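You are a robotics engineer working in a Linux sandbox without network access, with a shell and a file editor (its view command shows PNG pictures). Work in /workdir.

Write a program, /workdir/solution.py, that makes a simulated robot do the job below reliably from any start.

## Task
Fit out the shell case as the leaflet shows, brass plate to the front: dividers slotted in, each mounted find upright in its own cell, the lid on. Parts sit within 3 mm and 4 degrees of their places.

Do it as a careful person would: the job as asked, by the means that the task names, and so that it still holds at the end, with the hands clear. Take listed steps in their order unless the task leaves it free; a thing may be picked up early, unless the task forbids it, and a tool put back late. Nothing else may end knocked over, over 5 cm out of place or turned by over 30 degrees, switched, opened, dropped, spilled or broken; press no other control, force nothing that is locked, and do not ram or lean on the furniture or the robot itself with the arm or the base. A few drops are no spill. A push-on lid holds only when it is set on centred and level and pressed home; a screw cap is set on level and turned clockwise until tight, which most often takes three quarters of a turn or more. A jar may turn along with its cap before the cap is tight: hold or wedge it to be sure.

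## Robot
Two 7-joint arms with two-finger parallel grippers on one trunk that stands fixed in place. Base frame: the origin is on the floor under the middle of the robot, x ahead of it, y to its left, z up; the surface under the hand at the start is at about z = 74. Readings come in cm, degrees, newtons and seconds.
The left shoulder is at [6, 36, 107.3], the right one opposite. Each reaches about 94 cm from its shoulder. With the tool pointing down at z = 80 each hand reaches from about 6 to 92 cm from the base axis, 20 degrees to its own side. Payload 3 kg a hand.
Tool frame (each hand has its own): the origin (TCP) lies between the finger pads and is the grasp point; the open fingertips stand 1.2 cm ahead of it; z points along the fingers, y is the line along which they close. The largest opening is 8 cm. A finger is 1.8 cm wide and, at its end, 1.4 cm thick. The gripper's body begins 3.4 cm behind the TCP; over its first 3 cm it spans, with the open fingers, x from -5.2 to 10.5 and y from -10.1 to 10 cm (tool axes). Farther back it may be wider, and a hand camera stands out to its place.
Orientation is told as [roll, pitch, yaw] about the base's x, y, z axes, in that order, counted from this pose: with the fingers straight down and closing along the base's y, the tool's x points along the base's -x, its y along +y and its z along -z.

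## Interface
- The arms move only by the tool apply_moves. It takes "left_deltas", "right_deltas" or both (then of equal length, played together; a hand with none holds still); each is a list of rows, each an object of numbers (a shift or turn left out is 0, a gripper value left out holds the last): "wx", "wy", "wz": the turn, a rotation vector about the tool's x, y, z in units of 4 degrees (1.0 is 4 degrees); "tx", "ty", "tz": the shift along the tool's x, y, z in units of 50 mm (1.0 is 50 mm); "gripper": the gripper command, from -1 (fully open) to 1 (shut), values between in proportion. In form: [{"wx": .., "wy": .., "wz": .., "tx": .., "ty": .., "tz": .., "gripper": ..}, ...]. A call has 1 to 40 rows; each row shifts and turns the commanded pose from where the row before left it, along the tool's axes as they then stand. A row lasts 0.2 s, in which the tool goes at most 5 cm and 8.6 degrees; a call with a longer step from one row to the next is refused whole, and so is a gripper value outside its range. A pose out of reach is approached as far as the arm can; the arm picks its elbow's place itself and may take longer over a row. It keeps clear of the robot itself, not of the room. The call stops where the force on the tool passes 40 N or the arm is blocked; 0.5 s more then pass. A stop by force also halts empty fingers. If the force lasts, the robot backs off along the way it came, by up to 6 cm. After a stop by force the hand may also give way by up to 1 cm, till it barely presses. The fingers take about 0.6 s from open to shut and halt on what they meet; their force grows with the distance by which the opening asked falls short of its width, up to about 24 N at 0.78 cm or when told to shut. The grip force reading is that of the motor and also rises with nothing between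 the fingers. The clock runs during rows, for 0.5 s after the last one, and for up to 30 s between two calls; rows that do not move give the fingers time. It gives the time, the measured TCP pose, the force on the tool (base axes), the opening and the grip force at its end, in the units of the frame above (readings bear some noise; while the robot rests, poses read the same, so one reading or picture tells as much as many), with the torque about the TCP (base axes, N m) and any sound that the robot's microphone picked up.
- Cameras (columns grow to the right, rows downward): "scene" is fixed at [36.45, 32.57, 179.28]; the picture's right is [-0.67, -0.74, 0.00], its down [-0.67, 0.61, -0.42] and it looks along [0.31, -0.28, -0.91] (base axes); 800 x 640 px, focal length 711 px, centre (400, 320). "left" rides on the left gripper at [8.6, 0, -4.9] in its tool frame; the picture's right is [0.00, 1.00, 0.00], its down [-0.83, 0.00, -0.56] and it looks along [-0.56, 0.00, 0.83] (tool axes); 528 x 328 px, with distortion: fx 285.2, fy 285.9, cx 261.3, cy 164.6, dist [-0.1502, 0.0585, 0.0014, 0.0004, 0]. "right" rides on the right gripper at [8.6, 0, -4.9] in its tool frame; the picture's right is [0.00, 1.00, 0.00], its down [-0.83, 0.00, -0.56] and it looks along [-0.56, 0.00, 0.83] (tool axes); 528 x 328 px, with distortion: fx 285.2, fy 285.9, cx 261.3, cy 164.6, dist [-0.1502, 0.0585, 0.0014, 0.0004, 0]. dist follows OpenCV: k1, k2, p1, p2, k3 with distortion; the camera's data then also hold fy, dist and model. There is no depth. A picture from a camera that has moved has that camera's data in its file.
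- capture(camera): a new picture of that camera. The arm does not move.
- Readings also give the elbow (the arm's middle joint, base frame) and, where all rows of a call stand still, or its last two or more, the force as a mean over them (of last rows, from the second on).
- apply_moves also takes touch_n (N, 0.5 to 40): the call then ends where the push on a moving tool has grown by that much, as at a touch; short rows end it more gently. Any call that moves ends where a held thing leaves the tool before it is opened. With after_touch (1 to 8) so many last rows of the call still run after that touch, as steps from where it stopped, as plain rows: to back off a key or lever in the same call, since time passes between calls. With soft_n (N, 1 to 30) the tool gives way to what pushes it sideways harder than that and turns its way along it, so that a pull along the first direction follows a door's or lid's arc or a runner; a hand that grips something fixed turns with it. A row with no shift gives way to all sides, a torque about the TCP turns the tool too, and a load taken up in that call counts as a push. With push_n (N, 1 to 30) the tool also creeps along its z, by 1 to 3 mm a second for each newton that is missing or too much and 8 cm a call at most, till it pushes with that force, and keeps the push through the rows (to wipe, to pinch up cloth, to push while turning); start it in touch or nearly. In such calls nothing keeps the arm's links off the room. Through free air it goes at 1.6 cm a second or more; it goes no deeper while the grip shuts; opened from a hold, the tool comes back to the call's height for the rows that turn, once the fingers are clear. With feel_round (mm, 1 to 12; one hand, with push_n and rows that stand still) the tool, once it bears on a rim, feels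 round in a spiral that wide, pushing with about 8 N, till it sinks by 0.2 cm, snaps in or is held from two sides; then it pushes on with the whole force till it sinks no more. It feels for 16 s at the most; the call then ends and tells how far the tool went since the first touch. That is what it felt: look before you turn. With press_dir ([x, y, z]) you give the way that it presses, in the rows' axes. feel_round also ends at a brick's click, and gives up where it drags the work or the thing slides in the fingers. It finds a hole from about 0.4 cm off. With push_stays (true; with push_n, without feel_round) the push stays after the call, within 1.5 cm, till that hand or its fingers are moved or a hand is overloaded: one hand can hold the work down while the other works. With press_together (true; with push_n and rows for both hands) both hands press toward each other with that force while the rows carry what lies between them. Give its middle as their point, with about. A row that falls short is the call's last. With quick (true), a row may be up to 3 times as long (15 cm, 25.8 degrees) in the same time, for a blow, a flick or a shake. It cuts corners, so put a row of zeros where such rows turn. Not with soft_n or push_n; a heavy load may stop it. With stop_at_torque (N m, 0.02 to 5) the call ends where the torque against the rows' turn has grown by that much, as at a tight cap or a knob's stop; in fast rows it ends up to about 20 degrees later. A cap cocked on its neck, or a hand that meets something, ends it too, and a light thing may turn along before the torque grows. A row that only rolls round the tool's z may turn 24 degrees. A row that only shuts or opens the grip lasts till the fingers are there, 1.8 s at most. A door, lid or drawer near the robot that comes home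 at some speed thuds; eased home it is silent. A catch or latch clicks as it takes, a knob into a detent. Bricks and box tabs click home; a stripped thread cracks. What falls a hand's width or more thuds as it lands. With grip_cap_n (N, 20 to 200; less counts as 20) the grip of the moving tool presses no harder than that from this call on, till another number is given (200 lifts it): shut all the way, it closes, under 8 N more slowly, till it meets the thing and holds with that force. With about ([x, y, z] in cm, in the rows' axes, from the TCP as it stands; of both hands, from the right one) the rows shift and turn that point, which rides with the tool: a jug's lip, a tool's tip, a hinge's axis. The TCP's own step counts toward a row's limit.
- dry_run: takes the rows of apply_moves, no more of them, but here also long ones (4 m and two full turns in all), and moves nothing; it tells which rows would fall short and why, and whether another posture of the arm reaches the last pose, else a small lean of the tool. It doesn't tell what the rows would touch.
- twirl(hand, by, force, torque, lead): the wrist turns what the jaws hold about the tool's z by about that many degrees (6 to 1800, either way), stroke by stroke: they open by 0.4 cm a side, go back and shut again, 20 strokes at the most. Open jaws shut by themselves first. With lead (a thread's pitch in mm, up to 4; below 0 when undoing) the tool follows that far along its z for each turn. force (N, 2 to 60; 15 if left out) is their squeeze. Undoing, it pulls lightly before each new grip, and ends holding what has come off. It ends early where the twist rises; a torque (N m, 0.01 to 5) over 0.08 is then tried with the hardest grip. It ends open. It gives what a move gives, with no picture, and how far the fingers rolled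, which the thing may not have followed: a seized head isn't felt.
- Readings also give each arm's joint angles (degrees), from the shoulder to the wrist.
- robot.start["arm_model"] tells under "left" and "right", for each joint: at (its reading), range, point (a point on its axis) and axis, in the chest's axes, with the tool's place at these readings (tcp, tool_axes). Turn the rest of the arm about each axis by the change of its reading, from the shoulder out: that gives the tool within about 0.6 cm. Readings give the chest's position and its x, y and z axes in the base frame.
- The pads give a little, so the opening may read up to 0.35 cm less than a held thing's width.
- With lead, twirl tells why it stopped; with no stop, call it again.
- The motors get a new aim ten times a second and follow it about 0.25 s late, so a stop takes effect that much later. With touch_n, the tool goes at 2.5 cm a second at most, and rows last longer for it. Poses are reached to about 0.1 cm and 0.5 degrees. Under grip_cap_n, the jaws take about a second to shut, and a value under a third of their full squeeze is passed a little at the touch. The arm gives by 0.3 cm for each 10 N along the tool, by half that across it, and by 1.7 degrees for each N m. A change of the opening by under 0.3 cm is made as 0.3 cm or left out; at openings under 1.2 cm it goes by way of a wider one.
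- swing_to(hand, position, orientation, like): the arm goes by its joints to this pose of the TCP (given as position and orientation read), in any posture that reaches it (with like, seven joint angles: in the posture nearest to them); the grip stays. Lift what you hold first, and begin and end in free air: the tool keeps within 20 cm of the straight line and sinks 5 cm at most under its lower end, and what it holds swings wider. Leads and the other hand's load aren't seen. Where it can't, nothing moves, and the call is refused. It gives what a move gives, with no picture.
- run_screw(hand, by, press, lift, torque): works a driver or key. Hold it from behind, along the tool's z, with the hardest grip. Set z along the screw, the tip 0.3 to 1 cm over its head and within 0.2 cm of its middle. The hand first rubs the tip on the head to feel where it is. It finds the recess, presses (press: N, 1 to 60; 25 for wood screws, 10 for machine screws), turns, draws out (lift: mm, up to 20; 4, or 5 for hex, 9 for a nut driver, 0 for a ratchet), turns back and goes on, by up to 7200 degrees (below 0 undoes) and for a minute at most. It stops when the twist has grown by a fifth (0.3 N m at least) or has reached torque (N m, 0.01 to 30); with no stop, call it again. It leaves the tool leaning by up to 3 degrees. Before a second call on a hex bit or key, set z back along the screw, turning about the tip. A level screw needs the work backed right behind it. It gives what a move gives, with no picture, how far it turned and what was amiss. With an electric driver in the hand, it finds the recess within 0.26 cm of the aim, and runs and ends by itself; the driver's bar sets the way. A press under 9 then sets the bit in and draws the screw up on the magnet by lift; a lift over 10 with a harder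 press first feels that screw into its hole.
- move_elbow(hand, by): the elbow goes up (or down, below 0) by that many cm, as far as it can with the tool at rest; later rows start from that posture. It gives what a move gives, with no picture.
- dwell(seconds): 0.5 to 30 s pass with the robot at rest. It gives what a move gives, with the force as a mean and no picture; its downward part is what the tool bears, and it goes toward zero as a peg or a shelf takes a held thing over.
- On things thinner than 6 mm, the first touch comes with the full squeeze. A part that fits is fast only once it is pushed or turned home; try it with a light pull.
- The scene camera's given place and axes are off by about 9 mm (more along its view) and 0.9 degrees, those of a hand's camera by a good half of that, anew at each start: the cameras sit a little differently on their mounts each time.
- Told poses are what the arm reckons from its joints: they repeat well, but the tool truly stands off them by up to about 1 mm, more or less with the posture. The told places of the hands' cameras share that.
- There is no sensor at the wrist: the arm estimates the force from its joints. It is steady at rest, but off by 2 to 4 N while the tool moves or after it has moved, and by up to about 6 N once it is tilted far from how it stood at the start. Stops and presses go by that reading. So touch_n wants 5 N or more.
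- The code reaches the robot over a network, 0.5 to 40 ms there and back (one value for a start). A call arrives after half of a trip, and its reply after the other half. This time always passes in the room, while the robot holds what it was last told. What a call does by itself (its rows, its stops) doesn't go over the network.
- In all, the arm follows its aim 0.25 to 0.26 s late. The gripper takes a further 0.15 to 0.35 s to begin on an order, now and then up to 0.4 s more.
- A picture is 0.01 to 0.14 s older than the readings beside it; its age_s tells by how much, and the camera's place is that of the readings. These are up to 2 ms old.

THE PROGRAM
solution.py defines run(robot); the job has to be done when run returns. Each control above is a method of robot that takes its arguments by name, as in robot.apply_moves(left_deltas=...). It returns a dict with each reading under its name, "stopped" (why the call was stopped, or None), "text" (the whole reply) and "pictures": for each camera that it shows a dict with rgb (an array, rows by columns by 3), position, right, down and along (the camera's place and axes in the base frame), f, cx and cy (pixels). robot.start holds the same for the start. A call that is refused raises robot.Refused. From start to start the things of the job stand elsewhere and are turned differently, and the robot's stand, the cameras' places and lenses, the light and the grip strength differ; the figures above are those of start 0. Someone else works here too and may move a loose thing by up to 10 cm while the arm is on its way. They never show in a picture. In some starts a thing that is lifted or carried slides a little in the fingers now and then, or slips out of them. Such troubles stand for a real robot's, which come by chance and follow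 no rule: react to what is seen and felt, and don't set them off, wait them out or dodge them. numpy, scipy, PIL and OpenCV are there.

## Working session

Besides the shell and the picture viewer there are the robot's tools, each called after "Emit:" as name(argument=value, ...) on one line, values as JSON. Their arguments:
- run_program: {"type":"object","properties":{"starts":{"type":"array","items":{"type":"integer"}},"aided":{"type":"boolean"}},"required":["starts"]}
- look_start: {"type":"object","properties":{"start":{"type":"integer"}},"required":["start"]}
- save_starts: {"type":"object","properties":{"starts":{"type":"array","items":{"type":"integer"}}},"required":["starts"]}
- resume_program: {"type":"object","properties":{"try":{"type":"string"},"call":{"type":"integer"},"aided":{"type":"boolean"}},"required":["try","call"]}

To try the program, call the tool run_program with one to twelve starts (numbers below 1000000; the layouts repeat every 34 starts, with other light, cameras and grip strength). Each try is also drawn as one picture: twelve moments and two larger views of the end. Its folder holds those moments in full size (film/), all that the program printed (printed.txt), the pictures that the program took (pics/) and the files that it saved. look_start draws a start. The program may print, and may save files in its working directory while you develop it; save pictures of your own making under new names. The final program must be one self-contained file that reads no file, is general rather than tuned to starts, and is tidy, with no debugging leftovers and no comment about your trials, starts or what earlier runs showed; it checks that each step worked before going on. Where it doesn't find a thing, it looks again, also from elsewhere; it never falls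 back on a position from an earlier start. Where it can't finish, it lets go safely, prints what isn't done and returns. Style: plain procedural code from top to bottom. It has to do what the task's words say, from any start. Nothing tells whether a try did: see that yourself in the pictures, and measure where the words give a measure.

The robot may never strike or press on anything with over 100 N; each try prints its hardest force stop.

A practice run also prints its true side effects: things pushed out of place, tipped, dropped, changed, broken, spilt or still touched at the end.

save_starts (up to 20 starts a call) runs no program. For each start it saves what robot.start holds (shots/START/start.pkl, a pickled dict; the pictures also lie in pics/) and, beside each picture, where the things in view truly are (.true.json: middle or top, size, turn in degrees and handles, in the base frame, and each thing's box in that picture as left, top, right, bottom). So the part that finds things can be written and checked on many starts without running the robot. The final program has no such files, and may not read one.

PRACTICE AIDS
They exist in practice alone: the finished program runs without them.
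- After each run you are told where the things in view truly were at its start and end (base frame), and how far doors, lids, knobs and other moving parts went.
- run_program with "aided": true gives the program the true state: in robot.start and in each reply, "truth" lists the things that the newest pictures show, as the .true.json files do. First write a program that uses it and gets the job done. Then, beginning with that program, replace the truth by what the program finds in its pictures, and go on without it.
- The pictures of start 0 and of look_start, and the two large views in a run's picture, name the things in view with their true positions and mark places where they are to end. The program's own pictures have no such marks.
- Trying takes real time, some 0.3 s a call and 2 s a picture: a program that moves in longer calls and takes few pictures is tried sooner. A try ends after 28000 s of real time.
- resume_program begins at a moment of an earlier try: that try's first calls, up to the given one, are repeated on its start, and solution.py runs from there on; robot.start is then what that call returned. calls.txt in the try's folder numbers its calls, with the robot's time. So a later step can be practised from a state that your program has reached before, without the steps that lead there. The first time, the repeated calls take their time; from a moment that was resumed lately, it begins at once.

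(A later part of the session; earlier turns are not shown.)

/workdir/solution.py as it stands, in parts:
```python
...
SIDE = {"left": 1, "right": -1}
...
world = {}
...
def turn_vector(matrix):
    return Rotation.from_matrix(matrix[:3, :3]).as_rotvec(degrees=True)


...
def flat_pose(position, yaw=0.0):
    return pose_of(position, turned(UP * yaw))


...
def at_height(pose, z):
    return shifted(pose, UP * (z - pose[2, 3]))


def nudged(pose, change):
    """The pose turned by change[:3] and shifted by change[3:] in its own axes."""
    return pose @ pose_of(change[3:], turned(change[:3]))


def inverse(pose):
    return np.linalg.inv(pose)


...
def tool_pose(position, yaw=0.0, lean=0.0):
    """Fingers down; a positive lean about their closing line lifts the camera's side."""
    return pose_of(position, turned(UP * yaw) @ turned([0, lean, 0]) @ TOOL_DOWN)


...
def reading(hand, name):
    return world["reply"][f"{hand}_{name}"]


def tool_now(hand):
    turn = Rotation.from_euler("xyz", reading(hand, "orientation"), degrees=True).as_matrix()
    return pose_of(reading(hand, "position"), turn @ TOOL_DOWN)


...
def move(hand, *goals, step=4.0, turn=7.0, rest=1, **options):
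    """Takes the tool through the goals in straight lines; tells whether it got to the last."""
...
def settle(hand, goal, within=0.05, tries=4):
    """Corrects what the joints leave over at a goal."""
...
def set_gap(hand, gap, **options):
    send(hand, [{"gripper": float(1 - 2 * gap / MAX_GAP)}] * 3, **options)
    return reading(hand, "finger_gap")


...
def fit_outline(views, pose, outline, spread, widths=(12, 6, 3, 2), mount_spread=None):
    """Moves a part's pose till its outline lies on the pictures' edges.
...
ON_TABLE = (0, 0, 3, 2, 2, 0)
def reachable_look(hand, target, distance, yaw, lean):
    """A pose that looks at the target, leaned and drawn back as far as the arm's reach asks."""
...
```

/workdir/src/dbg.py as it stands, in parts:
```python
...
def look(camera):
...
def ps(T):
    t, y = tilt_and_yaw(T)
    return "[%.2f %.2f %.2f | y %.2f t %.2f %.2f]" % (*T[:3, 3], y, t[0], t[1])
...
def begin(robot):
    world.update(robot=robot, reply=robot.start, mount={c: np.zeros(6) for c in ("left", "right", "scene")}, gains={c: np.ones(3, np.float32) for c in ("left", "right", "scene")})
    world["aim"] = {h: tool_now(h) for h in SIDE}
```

View /workdir/v/a.png

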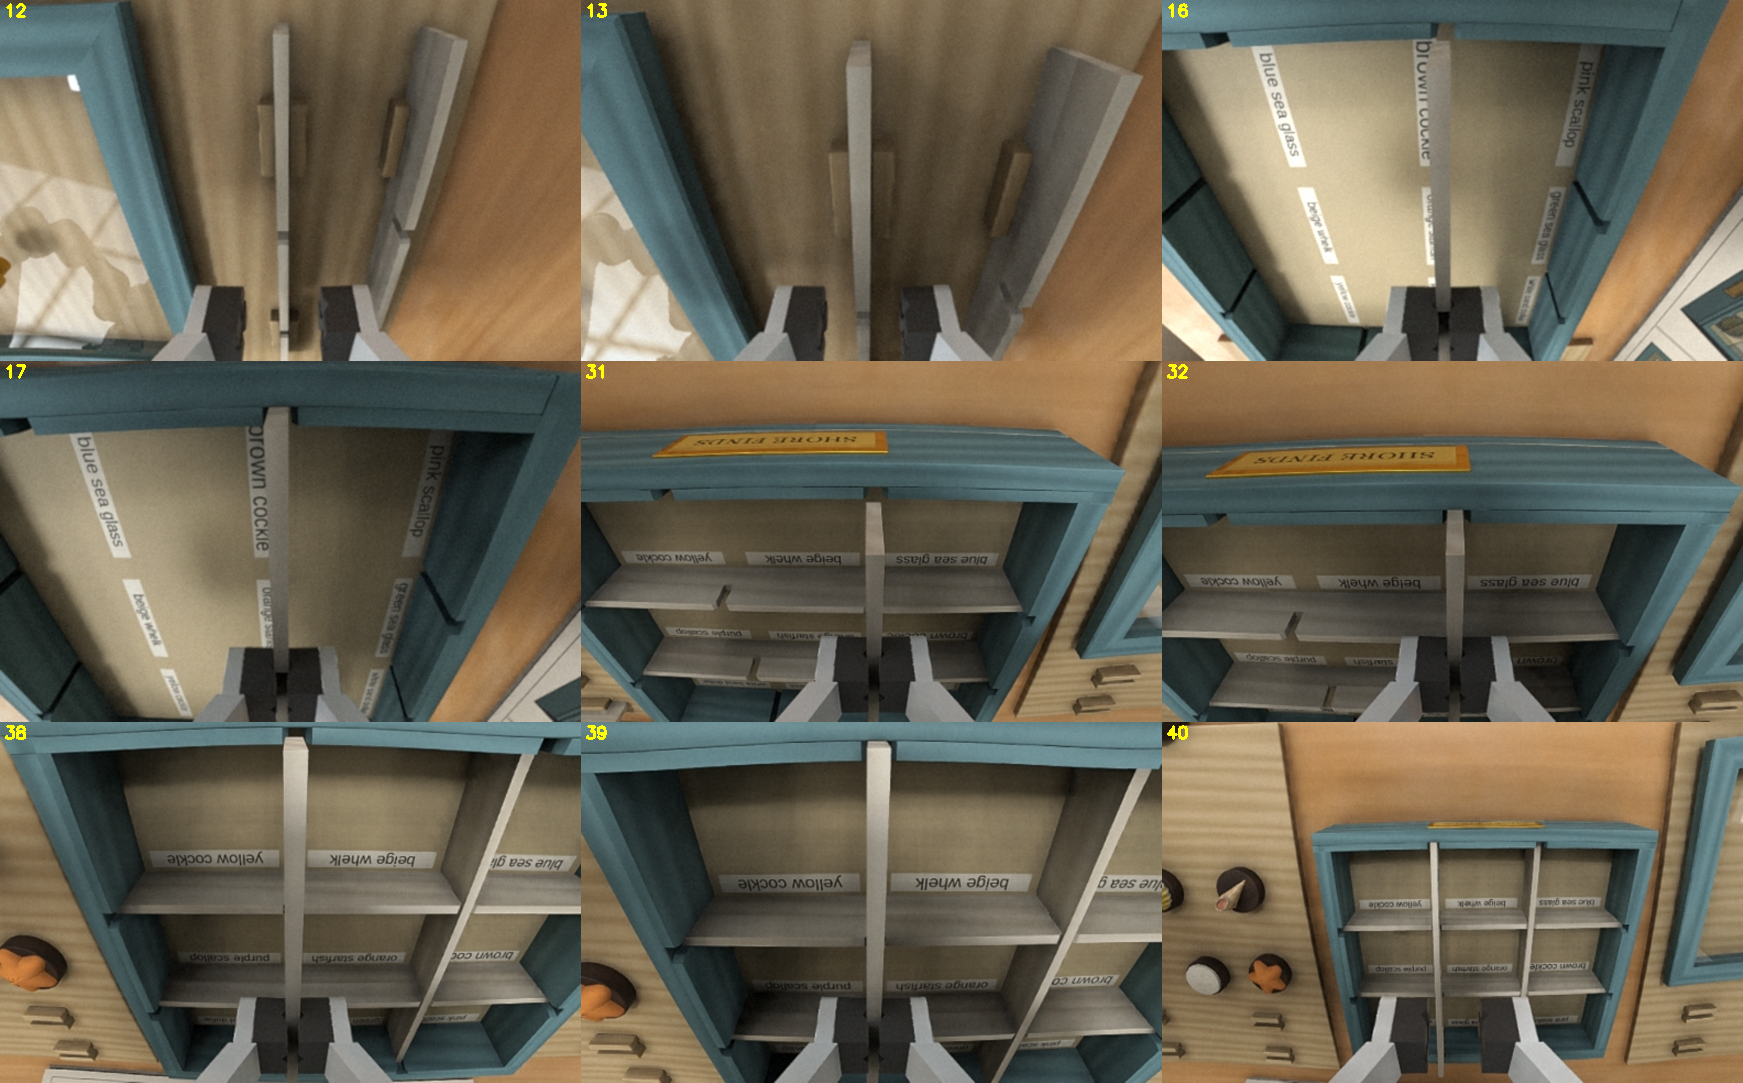

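```bash
cd /workdir; awk '$2>160 && $2<172' runs/006_start0/calls.txt | tr '\n' ';'; cat > e4.py <<'E'
def park(h): move(h, at_height(world["aim"][h], max(92,world["aim"][h][2,3])), tool_pose([42, SIDE[h]*40, 100]))
def see_case(h, yaw=0):
    move(h, at_height(world["aim"][h], max(84,world["aim"][h][2,3])), reachable_look(h, world["case"][:3,3]+[-1,0,2], 24, yaw, 12), rest=3)
    v = look(h); c, s, d = fit_outline([v], world["case"], case_outline, ON_TABLE, (20,12,6,3,2)); world["case"] = c; print("case", v["n"], ps(c), round(s,2)); return v
def run(robot):
    begin(robot)
    world["mount"]["right"]=np.array([-0.07,-0.05,-0.06,-0.16,0.23,-0.25]); world["mount"]["left"]=np.array([-0.1,0.26,0.21,0.11,-0.12,-0.12])
    world["case"] = flat_pose([73.6, 9.4, 74], 0.7)
    h="right"
    for base in ([64,13],[66,0],[72,4]):
      for gain in (0,0.5,0.8):
        move(h, tool_pose(base+[88])); move(h, tool_pose(base+[86]), step=0.5); off=np.zeros(6); E=[]
        for k in range(1,8):
            g=tool_pose(base+[86-0.3*k]); move(h, nudged(g,off), step=0.15); e=inverse(tool_now(h))@g; e=np.r_[turn_vector(e),e[:3,3]]; off+=gain*e; E.append(e)
        E=np.array(E); print(base,gain,"rms",np.sqrt((E[1:]**2).mean(0)),"y",E[:,4],"yaw",E[:,2])
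    park(h); h="left"
    for cell,phis in (((-6.2,7),(38,-38,30,45)),((0,7),(38,-38))):
        see_case(h)
        for phi in phis:
            P=lambda z: world["case"]@tool_pose([cell[0],cell[1],1.2+1.2+z],phi)
            move(h,P(5)); set_gap(h,4.0); move(h,P(2.6),step=1); settle(h,P(2.6)); f0=np.array(reading(h,"wrist_force"))
            move(h,P(0.1),step=0.1,touch_n=5); l=inverse(world["case"])@tool_now(h)
            print(cell,phi,"gap",reading(h,"finger_gap"),"tip above floor %.2f"%(l[2,3]-2.4),l[:2,3],np.array(reading(h,"wrist_force"))-f0)
            move(h,P(5),step=1); see_case(h)
E
cat src/[a-d]_*.py src/dbg.py e4.py > solution.py
```

```text
105 160.1 s apply_moves;106 161.4 s apply_moves;107 163.5 s apply_moves;108 163.6 s capture;109 164.9 s apply_moves;110 169.3 s apply_moves;111 169.3 s capture;112 170.8 s apply_moves;113 171.8 s apply_moves;
```

```bash
cd /workdir && ls && cat src/a_head.py src/b_geom.py src/c_motion.py
```

```text
cam.py
dv.py
e1.py
e2.py
e3.py
e4.py
fit0.py
lf.py
lib0.py
m0_left.npy
m0_right.npy
mont.py
pics
runs
shots
solution.py
src
start0
t1.py
t2.py
tr.py
v
"""Fits out the shell case: long dividers, short dividers, nine mounted finds, lid.

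Lengths are in cm and angles in degrees. A pose is a 4 x 4 matrix in the base frame. A part's
origin is the middle of its underside; the case's x axis points away from its brass plate.
"""
import cv2
import numpy as np
from scipy import ndimage
from scipy.spatial.transform import Rotation

# The robot.
SHOULDER = {"left": np.array([6.0, 36.0, 107.3]), "right": np.array([6.0, -36.0, 107.3])}
SIDE = {"left": 1, "right": -1}
OTHER = {"left": "right", "right": "left"}
ARM_LENGTH = 71.9
WRIST_BACK, WRIST_ASIDE = 20.7, 8.8
WRIST_MIDDLE, WRIST_SWING = 45.0, 147.0
FINGERTIP = 1.2
MAX_GAP = 8.0
CAMERA_PLACE = np.array([8.6, 0.0, -4.9])
CAMERA_AXIS = np.array([-0.562, 0.0, 0.827])
TOOL_DOWN = np.diag([-1.0, 1.0, -1.0])
UP = np.array([0.0, 0.0, 1.0])

# The parts.
TABLE = 74.0
BOARD_HALF, BOARD_THICK = (17.0, 13.0), 0.8
CASE_HALF, CASE_INSIDE, CASE_HEIGHT, CASE_FLOOR = (10.3, 11.5), (9.1, 10.3), 4.6, 1.2
CELL_PITCH = (6.2, 7.0)
LABEL_AHEAD, LABEL_HALF = 2.3, (0.44, 2.9)
DIVIDER_LENGTH = {"long": 21.3, "short": 18.9}
DIVIDER_THICK, DIVIDER_HEIGHT = 0.4, 2.6
MOUNT_RADIUS, MOUNT_HEIGHT = 1.9, 1.2

# What the program knows at the moment; run() fills it.
world = {}


class Trouble(Exception):
    """A step cannot be finished."""


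# ---------------------------------------------------------------- geometry

def turned(vector):
    return Rotation.from_rotvec(vector, degrees=True).as_matrix()


def turn_vector(matrix):
    return Rotation.from_matrix(matrix[:3, :3]).as_rotvec(degrees=True)


def pose_of(position=(0, 0, 0), turn=np.eye(3)):
    pose = np.eye(4)
    pose[:3, :3], pose[:3, 3] = turn, position
    return pose


def flat_pose(position, yaw=0.0):
    return pose_of(position, turned(UP * yaw))


def shifted(pose, shift):
    return pose_of(shift) @ pose


def at_height(pose, z):
    return shifted(pose, UP * (z - pose[2, 3]))


def nudged(pose, change):
    """The pose turned by change[:3] and shifted by change[3:] in its own axes."""
    return pose @ pose_of(change[3:], turned(change[:3]))


def inverse(pose):
    return np.linalg.inv(pose)


def carried(pose, points):
    return np.asarray(points, float) @ pose[:3, :3].T + pose[:3, 3]


def unit(vectors):
    return vectors / np.maximum(np.linalg.norm(vectors, axis=-1, keepdims=True), 1e-9)


def wrapped(angle, period=360.0):
    return (angle + period / 2) % period - period / 2


def heading(vector):
    return np.degrees(np.arctan2(vector[1], vector[0]))


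def tilt_and_yaw(turn):
    """Splits a turn into a yaw followed by a tilt about a level axis."""
    axis = turn[:3, 2]
    tilt = unit(np.cross(UP, axis)) * np.degrees(np.arccos(np.clip(axis[2], -1, 1)))
    return tilt, heading(turned(-tilt) @ turn[:3, 0])


def tilt_of(pose):
    return np.degrees(np.arccos(np.clip(pose[2, 2], -1, 1)))


def yaw_of(pose):
    return tilt_and_yaw(pose)[1]


def apart(first, second):
    """Distance and angle between two poses."""
    step = inverse(first) @ second
    return np.linalg.norm(step[:3, 3]), np.linalg.norm(turn_vector(step))


def tool_pose(position, yaw=0.0, lean=0.0):
    """Fingers down; a positive lean about their closing line lifts the camera's side."""
    return pose_of(position, turned(UP * yaw) @ turned([0, lean, 0]) @ TOOL_DOWN)


# ---------------------------------------------------------------- moving the arms

def reading(hand, name):
    return world["reply"][f"{hand}_{name}"]


def tool_now(hand):
    turn = Rotation.from_euler("xyz", reading(hand, "orientation"), degrees=True).as_matrix()
    return pose_of(reading(hand, "position"), turn @ TOOL_DOWN)


def bearing(hand, position):
    return heading(np.asarray(position) - SHOULDER[hand])


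def tool_angles(hand, pose):
    """Tilt and yaw of the tool, the yaw counted the way that the wrist can turn."""
    tilt, yaw = tilt_and_yaw(pose[:3, :3] @ TOOL_DOWN)
    middle = bearing(hand, pose[:3, 3]) - SIDE[hand] * WRIST_MIDDLE
    return tilt, middle + wrapped(yaw - middle)


def spare_reach(hand, pose):
    """How much arm is left at this pose; negative where the arm or the wrist falls short."""
    middle = bearing(hand, pose[:3, 3]) - SIDE[hand] * WRIST_MIDDLE
    if abs(tool_angles(hand, pose)[1] - middle) > WRIST_SWING:
        return -99.0
    axis = pose[:3, 2]
    flange = pose[:3, 3] - WRIST_BACK * axis - SHOULDER[hand]
    along = flange @ axis
    across = np.linalg.norm(flange - along * axis) - WRIST_ASIDE
    return ARM_LENGTH - np.hypot(along, across)


def way_between(hand, start, end, step, turn):
    """Evenly spaced poses from start (left out) to end."""
    (tilt0, yaw0), (tilt1, yaw1) = tool_angles(hand, start), tool_angles(hand, end)
    shift = end[:3, 3] - start[:3, 3]
    angle = np.hypot(np.linalg.norm(tilt1 - tilt0), yaw1 - yaw0)
    count = int(np.ceil(max(np.linalg.norm(shift) / step, angle / turn, 1)))
    return [pose_of(start[:3, 3] + part * shift,
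                    turned(tilt0 + part * (tilt1 - tilt0))
                    @ turned(UP * (yaw0 + part * (yaw1 - yaw0))) @ TOOL_DOWN)
            for part in np.arange(1, count + 1) / count]


def send(hand, rows, **options):
    world["reply"] = world["robot"].apply_moves(**{f"{hand}_deltas": rows}, **options)
    return world["reply"]["stopped"]


def move(hand, *goals, step=4.0, turn=7.0, rest=1, **options):
    """Takes the tool through the goals in straight lines; tells whether it got to the last."""
    way = [world["aim"][hand]]
    for goal in goals:
        way += way_between(hand, way[-1], goal, step, turn)
    way += [way[-1]] * rest
    for first in range(0, len(way) - 1, 40):
        part = way[first:first + 41]
        steps = [inverse(a) @ b for a, b in zip(part, part[1:])]
        rows = [dict(zip(("wx", "wy", "wz", "tx", "ty", "tz"),
                         np.r_[turn_vector(s) / 4, s[:3, 3] / 5].round(6).tolist())) for s in steps]
        stopped = send(hand, rows, **options)
        distance, angle = apart(part[-1], tool_now(hand))
        if stopped or distance > 0.6 or angle > 2.5:
            world["aim"][hand] = tool_now(hand)
            return False
        world["aim"][hand] = part[-1]
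    return True


def settle(hand, goal, within=0.05, tries=4):
    """Corrects what the joints leave over at a goal."""
    for _ in range(tries):
        now = tool_now(hand)
        distance, angle = apart(now, goal)
        if distance < within and angle < 6 * within:
            return
        error = inverse(now) @ goal
        move(hand, nudged(world["aim"][hand], 0.6 * np.r_[turn_vector(error), error[:3, 3]]))


def set_gap(hand, gap, **options):
    send(hand, [{"gripper": float(1 - 2 * gap / MAX_GAP)}] * 3, **options)
    return reading(hand, "finger_gap")
```

```bash
cd /workdir && cat src/d_vision.py src/dbg.py dv.py
```

```text
# ---------------------------------------------------------------- cameras

def view_of(picture, camera, tool=None, gap=MAX_GAP):
    axes = np.array([picture["right"], picture["down"], picture["along"]], float).T
    told = pose_of(picture["position"], Rotation.from_matrix(axes).as_matrix())
    return {"camera": camera, "told": told, "pose": nudged(told, world["mount"][camera]),
            "image": picture["rgb"].astype(np.float32) * world["gains"][camera],
            "focal": np.array([picture["f"], picture.get("fy", picture["f"])], float),
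            "centre": np.array([picture["cx"], picture["cy"]], float),
            "dist": np.array(picture.get("dist", np.zeros(5)), float), "tool": tool, "gap": gap}


def look(camera):
    picture = world["robot"].capture(camera=camera)["pictures"][camera]
    if camera == "scene":
        return view_of(picture, camera)
    return view_of(picture, camera, tool_now(camera), reading(camera, "finger_gap"))


def project(view, points, camera_pose=None):
    """Pixels of points; those behind or far beside the camera land outside the picture."""
    local = carried(inverse(view["pose"] if camera_pose is None else camera_pose), points)
    depth = np.maximum(local[..., 2], 0.01)
    x, y = np.clip(local[..., 0] / depth, -1.5, 1.5), np.clip(local[..., 1] / depth, -1.5, 1.5)
    k1, k2, p1, p2, k3 = view["dist"]
    r2 = x * x + y * y
    radial = 1 + r2 * (k1 + r2 * (k2 + r2 * k3))
    bent = np.stack([x * radial + 2 * p1 * x * y + p2 * (r2 + 2 * x * x),
                     y * radial + p1 * (r2 + 2 * y * y) + 2 * p2 * x * y], -1)
    return bent * view["focal"] + view["centre"]


def sample(image, pixels):
    """The image's values at an array of pixels, rows by columns by 2."""
    return cv2.remap(image, pixels.astype(np.float32), None, cv2.INTER_LINEAR, borderMode=cv2.BORDER_REPLICATE)


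def open_pixels(view):
    """Mask of the pixels that the hand's own fingers do not cover."""
    if "open" not in view:
        mask = np.ones(view["image"].shape[:2], np.uint8)
        if view["tool"] is not None:
            for side in (-1, 1):
                for low, high in (((-0.1, 1.55, 1.35), (-0.1, 1.55, -0.7)), ((-0.1, 1.55, -0.6), (0.6, 2.8, -3.0))):
                    corners = [(x, side * (view["gap"] / 2 + y), z)
                               for x in (-1.1, 1.1) for inner, outer, z in (low, high) for y in (inner, outer)]
                    pixels = project(view, carried(view["tool"], corners))
                    cv2.fillConvexPoly(mask, cv2.convexHull(pixels.astype(np.int32)), 0)
        mask[:3], mask[-3:], mask[:, :3], mask[:, -3:] = 0, 0, 0, 0
        view["open"] = cv2.erode(mask, np.ones((5, 5), np.uint8)).astype(np.float32)
    return view["open"]


def in_sight(view, pixels):
    return sample(open_pixels(view), pixels.reshape(-1, 1, 2) if pixels.ndim == 2 else pixels).reshape(pixels.shape[:-1]) > 0.9


def plane_points(pose, half, grain):
    """A grid on the pose's xy plane: rows follow its y, columns its x."""
    xs, ys = (np.arange(-round(h / grain), round(h / grain) + 1) * grain for h in half)
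    x, y = np.meshgrid(xs, ys)
    return carried(pose, np.stack([x, y, 0 * x], -1))


def top_view(view, points):
    """The colours at a grid of points, and which of them are in sight."""
    pixels = project(view, points)
    return sample(view["image"], pixels), in_sight(view, pixels)


def looking_at(target, distance, yaw=0.0, lean=0.0):
    """The tool pose whose camera has the target in the middle of its picture."""
    pose = tool_pose(target, yaw, lean)
    return pose @ pose_of(-CAMERA_PLACE - distance * CAMERA_AXIS)


# ---------------------------------------------------------------- fitting outlines

def edge(points, along, outward, colour):
    """Outline samples: point, direction, outward direction, and RGB weights that rise outward."""
    points = np.atleast_2d(points)
    return np.hstack([points] + [np.broadcast_to(v, points.shape) for v in (along, outward, colour)])


def straight_edge(middle, along, half, outward, colour, spacing=0.4):
    steps = np.linspace(-half, half, max(2, int(2 * half / spacing) + 1))
    return edge(np.asarray(middle, float) + np.outer(steps, along), along, outward, colour)


def find_edges(view, pose, outline, width):
    """Seeks each outline sample in the picture, across its edge and within width pixels."""
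    edges = outline(carried(inverse(pose), view["pose"][:3, 3]))
    points = edges[:, :3]
    pixels, ahead, outside = (project(view, carried(pose, points + 0.02 * v)) for v in (0, edges[:, 3:6], edges[:, 6:9]))
    along = unit(ahead - pixels)
    normals = along[:, ::-1] * (-1, 1)
    normals *= np.where(((outside - pixels) * normals).sum(1) < 0, -1, 1)[:, None]
    keep = in_sight(view, pixels)
    edges, pixels, along, normals = edges[keep], pixels[keep], along[keep], normals[keep]
    if not keep.any():
        return {"points": points[:0], "pixels": pixels, "normals": normals, "found": keep[:0]}
    steps = np.arange(-width - 2, width + 2.01, 0.25)
    line = pixels[:, None] + steps[:, None] * normals[:, None]
    colours = sum(sample(view["image"], line + k * along[:, None]) for k in (-1.5, -0.5, 0.5, 1.5)) / 4
    slope = 4 * ndimage.gaussian_filter1d(colours, 3, axis=1, order=1)
    weights = edges[:, None, 9:]
    rise = np.where(weights.any(2), (slope * weights).sum(2), np.linalg.norm(slope, axis=2) / 1.7)
    rise *= in_sight(view, line)
    peak = (rise[:, 8:-8] >= rise[:, 7:-9]) & (rise[:, 8:-8] > rise[:, 9:-7])
    best = (rise[:, 8:-8] * peak * (1 - 0.5 * (steps[8:-8] / width) ** 2)).argmax(1) + 8
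    rows = np.arange(len(best))
    before, top, after = (rise[rows, best + k] for k in (-1, 0, 1))
    offset = steps[best] + 0.125 * np.clip((before - after) / np.minimum(before - 2 * top + after, -1e-6), -2, 2)
    return {"points": edges[:, :3], "pixels": pixels + offset[:, None] * normals, "normals": normals,
            "found": (top > 2.5) & peak[rows, best - 8]}


def fit_outline(views, pose, outline, spread, widths=(12, 6, 3, 2), mount_spread=None):
    """Moves a part's pose till its outline lies on the pictures' edges.

    spread tells how far each of the six freedoms may be off. With mount_spread the camera's
    place on its hand is fitted too. Gives the pose, the share of the outline in sight that was
    matched, and how uncertain each freedom remains.
    """
    camera = views[0]["camera"]
    spread = np.r_[spread, np.zeros(6) if mount_spread is None else mount_spread]
    free = np.flatnonzero(spread)
    values = np.zeros(12)

    def misses(values):
        moved = nudged(pose, values[:6])
        return np.concatenate([
            ((project(view, carried(moved, seen["points"]), nudged(view["told"], mount + values[6:]))
              - seen["pixels"]) * seen["normals"]).sum(1) for view, seen in zip(views, sought)])

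    mount = world["mount"][camera]
    for width in widths:
        for view in views:
            view["pose"] = nudged(view["told"], mount + values[6:])
        sought = [find_edges(view, nudged(pose, values[:6]), outline, width) for view in views]
        found = np.concatenate([seen["found"] for seen in sought])
        if found.sum() < 8:
            return pose, 0.0, spread[:6]
        miss = misses(values)
        slopes = np.stack([(misses(values + 0.01 * np.eye(12)[k]) - miss) / 0.01 for k in free], 1)
        change = np.zeros(len(free))
        for scale in np.geomspace(width, max(0.5, width / 6), 8):
            weight = found / (1 + ((miss + slopes @ change) / scale) ** 2) ** 2
            normal = slopes.T @ (weight[:, None] * slopes) + np.diag(spread[free] ** -2)
            change = -np.linalg.solve(normal, slopes.T @ (weight * miss) + values[free] / spread[free] ** 2)
        values[free] += change
    world["mount"][camera] = mount + values[6:]
    doubt = np.zeros(12)
    doubt[free] = np.sqrt(np.diag(np.linalg.inv(normal)))
    return nudged(pose, values[:6]), np.mean(found & (np.abs(misses(values)) < 1.2)), doubt[:6]


# ---------------------------------------------------------------- the case

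WARMER = (1.0, 0.0, -1.0)
LESS_BLUE = (0.0, 0.0, -1.0)
ANY_CHANGE = (0.0, 0.0, 0.0)


def walls():
    """For each wall of an upright box: its axis, its outward direction and its direction."""
    return [(k, side * np.eye(3)[k], np.eye(3)[1 - k]) for k in (0, 1) for side in (-1, 1)]


def case_outline(eye, labels=False):
    """The borders of the case's teal walls as seen from the eye, and of the floor's labels."""
    outer, inner = [], []
    for k, outward, along in walls():
        height = CASE_HEIGHT if eye @ outward < CASE_HALF[k] else 0.0
        outer.append(straight_edge(outward * CASE_HALF[k] + UP * height, along, CASE_HALF[1 - k] - 0.4, outward, WARMER))
        base = outward * (CASE_INSIDE[k] + 0.04) + UP * CASE_FLOOR
        if eye @ outward > CASE_INSIDE[k]:
            base = outward * CASE_INSIDE[k] + UP * CASE_HEIGHT
        for cell in (-1, 0, 1):
            pitch = CELL_PITCH[1 - k]
            inner.append(straight_edge(base + along * cell * pitch, along, pitch / 2 - 0.7, -outward, WARMER))
            for row in (-1, 0, 1) if labels else ():
                middle = (row * CELL_PITCH[0] + LABEL_AHEAD, cell * CELL_PITCH[1], CASE_FLOOR)
                inner.append(straight_edge(middle + outward * LABEL_HALF[k], along, LABEL_HALF[1 - k] - 0.25,
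                                           outward, LESS_BLUE, 0.7))
    inner = np.vstack(inner)
    at_rim = inner[:, :3] + (eye - inner[:, :3]) * ((CASE_HEIGHT - inner[:, 2]) / (eye[2] - inner[:, 2]))[:, None]
    shown = (inner[:, 2] == CASE_HEIGHT) | (np.abs(at_rim[:, :2]) < np.array(CASE_INSIDE) - 0.15).all(1)
    return np.vstack(outer + [inner[shown]])


def empty_case_outline(eye):
    return case_outline(eye, labels=True)


ON_TABLE = (0, 0, 3, 2, 2, 0)


def reachable_look(hand, target, distance, yaw, lean):
    """A pose that looks at the target, leaned and drawn back as far as the arm's reach asks."""
    pose = looking_at(target, distance, yaw, lean)
    back = unit((SHOULDER[hand] - pose[:3, 3]) * (1, 1, 0))
    for _ in range(40):
        if spare_reach(hand, pose) > 1.5:
            break
        pose = shifted(pose, 0.7 * back)
    return pose


def calibrate(hand):
    """Finds how the hand's camera truly sits, from several views of the empty case."""
    middle = world["case"][:3, 3] + 2 * UP
    turn = -SIDE[hand] * 90
    views = []
    for shift, distance, yaw, lean in (((-3, 0, 0), 25, 0, 12), ((1, 0, 0), 21, 0, -18), ((-5, 0, 0), 16, turn / 3, 0),
                                       ((0, -turn / 30, 0), 25, turn, 10), ((0, 0, 0), 21, turn * 1.4, -15)):
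        move(hand, reachable_look(hand, middle + shift, distance, yaw, lean), rest=3)
        views.append(look(hand))
    case, _, _ = fit_outline(views[:1], world["case"], case_outline, ON_TABLE, (30, 20, 12, 6))
    mount_spread = (0.6, 0.6, 0.6, 0.5, 0.5, 0.5)
    case, _, _ = fit_outline(views, case, case_outline, ON_TABLE, (14, 8, 4), mount_spread)
    case, share, _ = fit_outline(views, case, empty_case_outline, (0, 0, 3, 2, 2, 0.01), (2, 1.5), mount_spread)
    world["case"] = case
    return share




# ---- development shim
import pickle as _pk
_n = [0]
_look = look
def look(camera):
    r = world["robot"].capture(camera=camera)
    picture = r["pictures"][camera]
    v = view_of(picture, camera) if camera == "scene" else view_of(picture, camera, tool_now(camera), reading(camera, "finger_gap"))
    _n[0] += 1
    v["n"] = _n[0]
    world["truth"] = r.get("truth")
    keep = {k: x for k, x in world.items() if k not in ("robot", "reply")}
    _pk.dump(dict(picture=picture, camera=camera, tool=v["tool"], gap=v["gap"], world=keep, time=world["reply"]["time"]), open("v%03d.pkl" % _n[0], "wb"))
    return v
np.set_printoptions(precision=2, suppress=True, linewidth=160)
def ps(T):
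    t, y = tilt_and_yaw(T)
    return "[%.2f %.2f %.2f | y %.2f t %.2f %.2f]" % (*T[:3, 3], y, t[0], t[1])
def st(h, tag=""):
    print(tag, h, "t=%.0f" % world["reply"]["time"], ps(tool_now(h) @ pose_of((0, 0, 0), TOOL_DOWN)), "F", reading(h, "wrist_force"), "gap", reading(h, "finger_gap"), reading(h, "grasp_force"), (world["reply"]["stopped"] or "")[:60], [v for k, v in world["reply"].items() if "sound" in k or "heard" in k] or "")
def truths(name, src=None):
    return [t for t in (src or world.get("truth") or []) if name in t["name"]]
def pt(name):
    for t in truths(name): print("    T", t["name"], t["centre"], t["yaw"], t["tilt"])
def begin(robot):
    world.update(robot=robot, reply=robot.start, mount={c: np.zeros(6) for c in ("left", "right", "scene")}, gains={c: np.ones(3, np.float32) for c in ("left", "right", "scene")})
    world["aim"] = {h: tool_now(h) for h in SIDE}
import pickle,glob,sys,cv2,numpy as np
def lib():
    g={}
    for f in sorted(glob.glob('/workdir/src/[a-z]_*.py')): exec(compile(open(f).read(),f,'exec'),g)
    return g
globals().update({k:v for k,v in lib().items() if not k.startswith('__')})
np.set_printoptions(precision=2, suppress=True, linewidth=160)
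def rundir(r): return glob.glob('/workdir/runs/%03d_*'%r)[0] if isinstance(r,int) else r
def getv(r,n):
    d=pickle.load(open('%s/v%03d.pkl'%(rundir(r),n),'rb'))
    world.clear(); world.update(d['world'])
    v=view_of(d['picture'],d['camera'],d['tool'],d['gap']); v['time']=d['time']; return v
def bgr(v): return np.clip(v['image'],0,255).astype(np.uint8)[:,:,::-1].copy()
def ps(T):
    t, y = tilt_and_yaw(T)
    return "[%.2f %.2f %.2f | y %.2f t %.2f %.2f]" % (*T[:3, 3], y, t[0], t[1])
def overlay(v,items,scale=2):
    im=cv2.resize(bgr(v),None,fx=scale,fy=scale,interpolation=cv2.INTER_CUBIC)
    for pose,outline in items:
        s=find_edges(v,pose,outline,2)
        if not len(s['found']): continue
        u=project(v,carried(pose,s['points'])); m=np.abs(((u-s['pixels'])*s['normals']).sum(1))
        for p,ok in zip(u,s['found']&(m<1.2)):
            cv2.circle(im,tuple(np.round(((p+.5)*scale-.5)*8).astype(int).tolist()),10,(0,255,0) if ok else (0,0,255),-1,cv2.LINE_AA,3)
    return im
def tile(ims,cols,out='/workdir/v/a.png',labels=None):
    h=max(i.shape[0] for i in ims); w=max(i.shape[1] for i in ims)
    ims=[cv2.copyMakeBorder(i,0,h-i.shape[0],0,w-i.shape[1],0) for i in ims]
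    for i,l in zip(ims,labels or []): cv2.putText(i,str(l),(4,16),0,0.55,(0,255,255),2)
    while len(ims)%cols: ims.append(np.zeros_like(ims[0]))
    cv2.imwrite(out,np.vstack([np.hstack(ims[i:i+cols]) for i in range(0,len(ims),cols)]))
if __name__=='__main__':
    r=sys.argv[1]; r=int(r) if r.isdigit() else r; sc=float(sys.argv[2]); ns=[int(a) for a in sys.argv[4:]]
    tile([cv2.resize(bgr(getv(r,n)),None,fx=sc,fy=sc,interpolation=cv2.INTER_CUBIC if sc>1 else cv2.INTER_AREA) for n in ns],int(sys.argv[3]),labels=ns)
```

```bash
cd /workdir && cat e3.py; echo ------------; cat e4.py; echo -----
```

```text
def park(h): move(h, at_height(world["aim"][h], max(92,world["aim"][h][2,3])), tool_pose([42, SIDE[h]*40, 100]))
def see_case(h, yaw=0):
    move(h, at_height(world["aim"][h], max(84,world["aim"][h][2,3])), reachable_look(h, world["case"][:3,3]+[-1,0,2], 24, yaw, 12), rest=3)
    v = look(h); c, s, d = fit_outline([v], world["case"], case_outline, ON_TABLE, (20,12,6,3,2)); world["case"] = c; print("case", v["n"], ps(c), round(s,2), d); return v
def insert(h, goal, hold, end, L):
    # goal: seated divider pose, hold: tool in divider frame, end: +1/-1 the end that goes in first
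    def P(z, tilt, along):
        piv = pose_of([0, end*L/2, 0])
        return goal @ pose_of([0, end*along, z]) @ piv @ pose_of((0,0,0), turned([-end*tilt,0,0])) @ inverse(piv) @ hold
    move(h, P(4.2, 2, -0.15), step=2.5); settle(h, P(4.2,2,-0.15)); st(h,"above"); v=look(h)
    print(move(h, P(2.8, 2, -0.15), step=0.2, touch_n=6)); st(h,"end in")
    print(move(h, P(2.8, 2, 0.12), step=0.05)); st(h,"pushed")
    print(move(h, P(2.7, 0, 0.15), step=0.1, turn=0.3, touch_n=6)); st(h,"level"); look(h); pt("divider")
    print(move(h, P(-0.1, 0, 0.10), step=0.15, touch_n=7)); st(h,"down"); print("   goal", ps(P(0,0,0)))
    if tool_now(h)[2,3] > P(0,0,0)[2,3]+0.3:
        z = tool_now(h)[2,3]-P(0,0,0)[2,3]
        for a in (0.0,0.2,-0.1,0.3,-0.2):
            move(h, P(z-0.2,0,a), step=0.03); st(h,"wiggle")
        print(move(h, P(-0.1, 0, 0.0), step=0.15, touch_n=7)); st(h,"down")
    set_gap(h, 1.6); st(h,"open")
    see_case(h); pt("divider"); pt("case")
def run(robot):
    begin(robot); T = robot.start["truth"]
    world["case"] = flat_pose([73.3, 9.0, 74], 1)
    for h in SIDE: park(h)
    for h in ("right","left"):
        print(h, calibrate(h), world["mount"][h], ps(world["case"]))
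        if h=="right": park(h)
    h="left"; see_case(h)
    for t, x in zip(sorted(truths("long div", T), key=lambda t:t["centre"][0]), (3.1,-3.1)):
        D = flat_pose(t["centre"][:2]+[74.8], t["yaw"]+90)
        hold = tool_pose([0, 3.2 if x>0 else 0, 2.8], -90)
        G = D @ hold
        for lean in np.arange(0,20,1.0):
            G = D @ pose_of(hold[:3,3]) @ pose_of((0,0,0), turned([0,-lean,0])@hold[:3,:3])
            if spare_reach(h, at_height(G,81))>0.6: break
        print("lean", lean, spare_reach(h,G))
        set_gap(h,2.4); move(h, at_height(G,88), at_height(G,81), rest=3); look(h); move(h, G, step=1); settle(h,G); st(h,"at"); look(h)
        set_gap(h,0); st(h,"shut"); look(h); pt("long"); pt("board")
        move(h, at_height(world["aim"][h],79), step=0.3); st(h,"lift"); look(h); pt("long"); pt("board")
        move(h, at_height(world["aim"][h],82.3), step=1)
        goal = world["case"] @ flat_pose([x,0,1.2])
        print("reach", spare_reach(h, goal@hold))
        move(h, at_height(goal@hold,82.8), step=2.5)
        insert(h, goal, hold, 1, 21.3)
    park(h); h="right"; see_case(h)
    for t, y in zip(sorted(truths("short div", T), key=lambda t:t["centre"][0]), (3.5,-3.5)):
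        D = flat_pose(t["centre"][:2]+[74.8], t["yaw"]+90)
        hold = tool_pose([0, -5.0 if y>0 else -1.7, 2.8], 90)
        for lean in np.arange(0,20,1.0):
            G = D @ pose_of(hold[:3,3]) @ pose_of((0,0,0), turned([0,-lean,0])@hold[:3,:3])
            if spare_reach(h, at_height(G,81))>0.6: break
        print("lean", lean, spare_reach(h,G))
        set_gap(h,2.4); move(h, at_height(G,88), at_height(G,81), rest=3); look(h); move(h, G, step=1); settle(h,G); st(h,"at"); look(h)
        set_gap(h,0); st(h,"shut"); look(h); pt("short"); pt("board")
        move(h, at_height(world["aim"][h],79), step=0.3); st(h,"lift"); look(h); pt("short"); pt("board")
        move(h, at_height(world["aim"][h],82.3), step=1)
        goal = world["case"] @ flat_pose([0,y,1.2],-90)
        print("reach", spare_reach(h, goal@hold))
        move(h, at_height(goal@hold,82.8), step=2.5)
        insert(h, goal, hold, -1, 18.9)
    park(h)
------------
def park(h): move(h, at_height(world["aim"][h], max(92,world["aim"][h][2,3])), tool_pose([42, SIDE[h]*40, 100]))
def see_case(h, yaw=0):
    move(h, at_height(world["aim"][h], max(84,world["aim"][h][2,3])), reachable_look(h, world["case"][:3,3]+[-1,0,2], 24, yaw, 12), rest=3)
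    v = look(h); c, s, d = fit_outline([v], world["case"], case_outline, ON_TABLE, (20,12,6,3,2)); world["case"] = c; print("case", v["n"], ps(c), round(s,2)); return v
def run(robot):
    begin(robot)
    world["mount"]["right"]=np.array([-0.07,-0.05,-0.06,-0.16,0.23,-0.25]); world["mount"]["left"]=np.array([-0.1,0.26,0.21,0.11,-0.12,-0.12])
    world["case"] = flat_pose([73.6, 9.4, 74], 0.7)
    h="right"
    for base in ([64,13],[66,0],[72,4]):
      for gain in (0,0.5,0.8):
        move(h, tool_pose(base+[88])); move(h, tool_pose(base+[86]), step=0.5); off=np.zeros(6); E=[]
        for k in range(1,8):
            g=tool_pose(base+[86-0.3*k]); move(h, nudged(g,off), step=0.15); e=inverse(tool_now(h))@g; e=np.r_[turn_vector(e),e[:3,3]]; off+=gain*e; E.append(e)
        E=np.array(E); print(base,gain,"rms",np.sqrt((E[1:]**2).mean(0)),"y",E[:,4],"yaw",E[:,2])
    park(h); h="left"
    for cell,phis in (((-6.2,7),(38,-38,30,45)),((0,7),(38,-38))):
        see_case(h)
        for phi in phis:
            P=lambda z: world["case"]@tool_pose([cell[0],cell[1],1.2+1.2+z],phi)
            move(h,P(5)); set_gap(h,4.0); move(h,P(2.6),step=1); settle(h,P(2.6)); f0=np.array(reading(h,"wrist_force"))
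            move(h,P(0.1),step=0.1,touch_n=5); l=inverse(world["case"])@tool_now(h)
            print(cell,phi,"gap",reading(h,"finger_gap"),"tip above floor %.2f"%(l[2,3]-2.4),l[:2,3],np.array(reading(h,"wrist_force"))-f0)
            move(h,P(5),step=1); see_case(h)
-----
```

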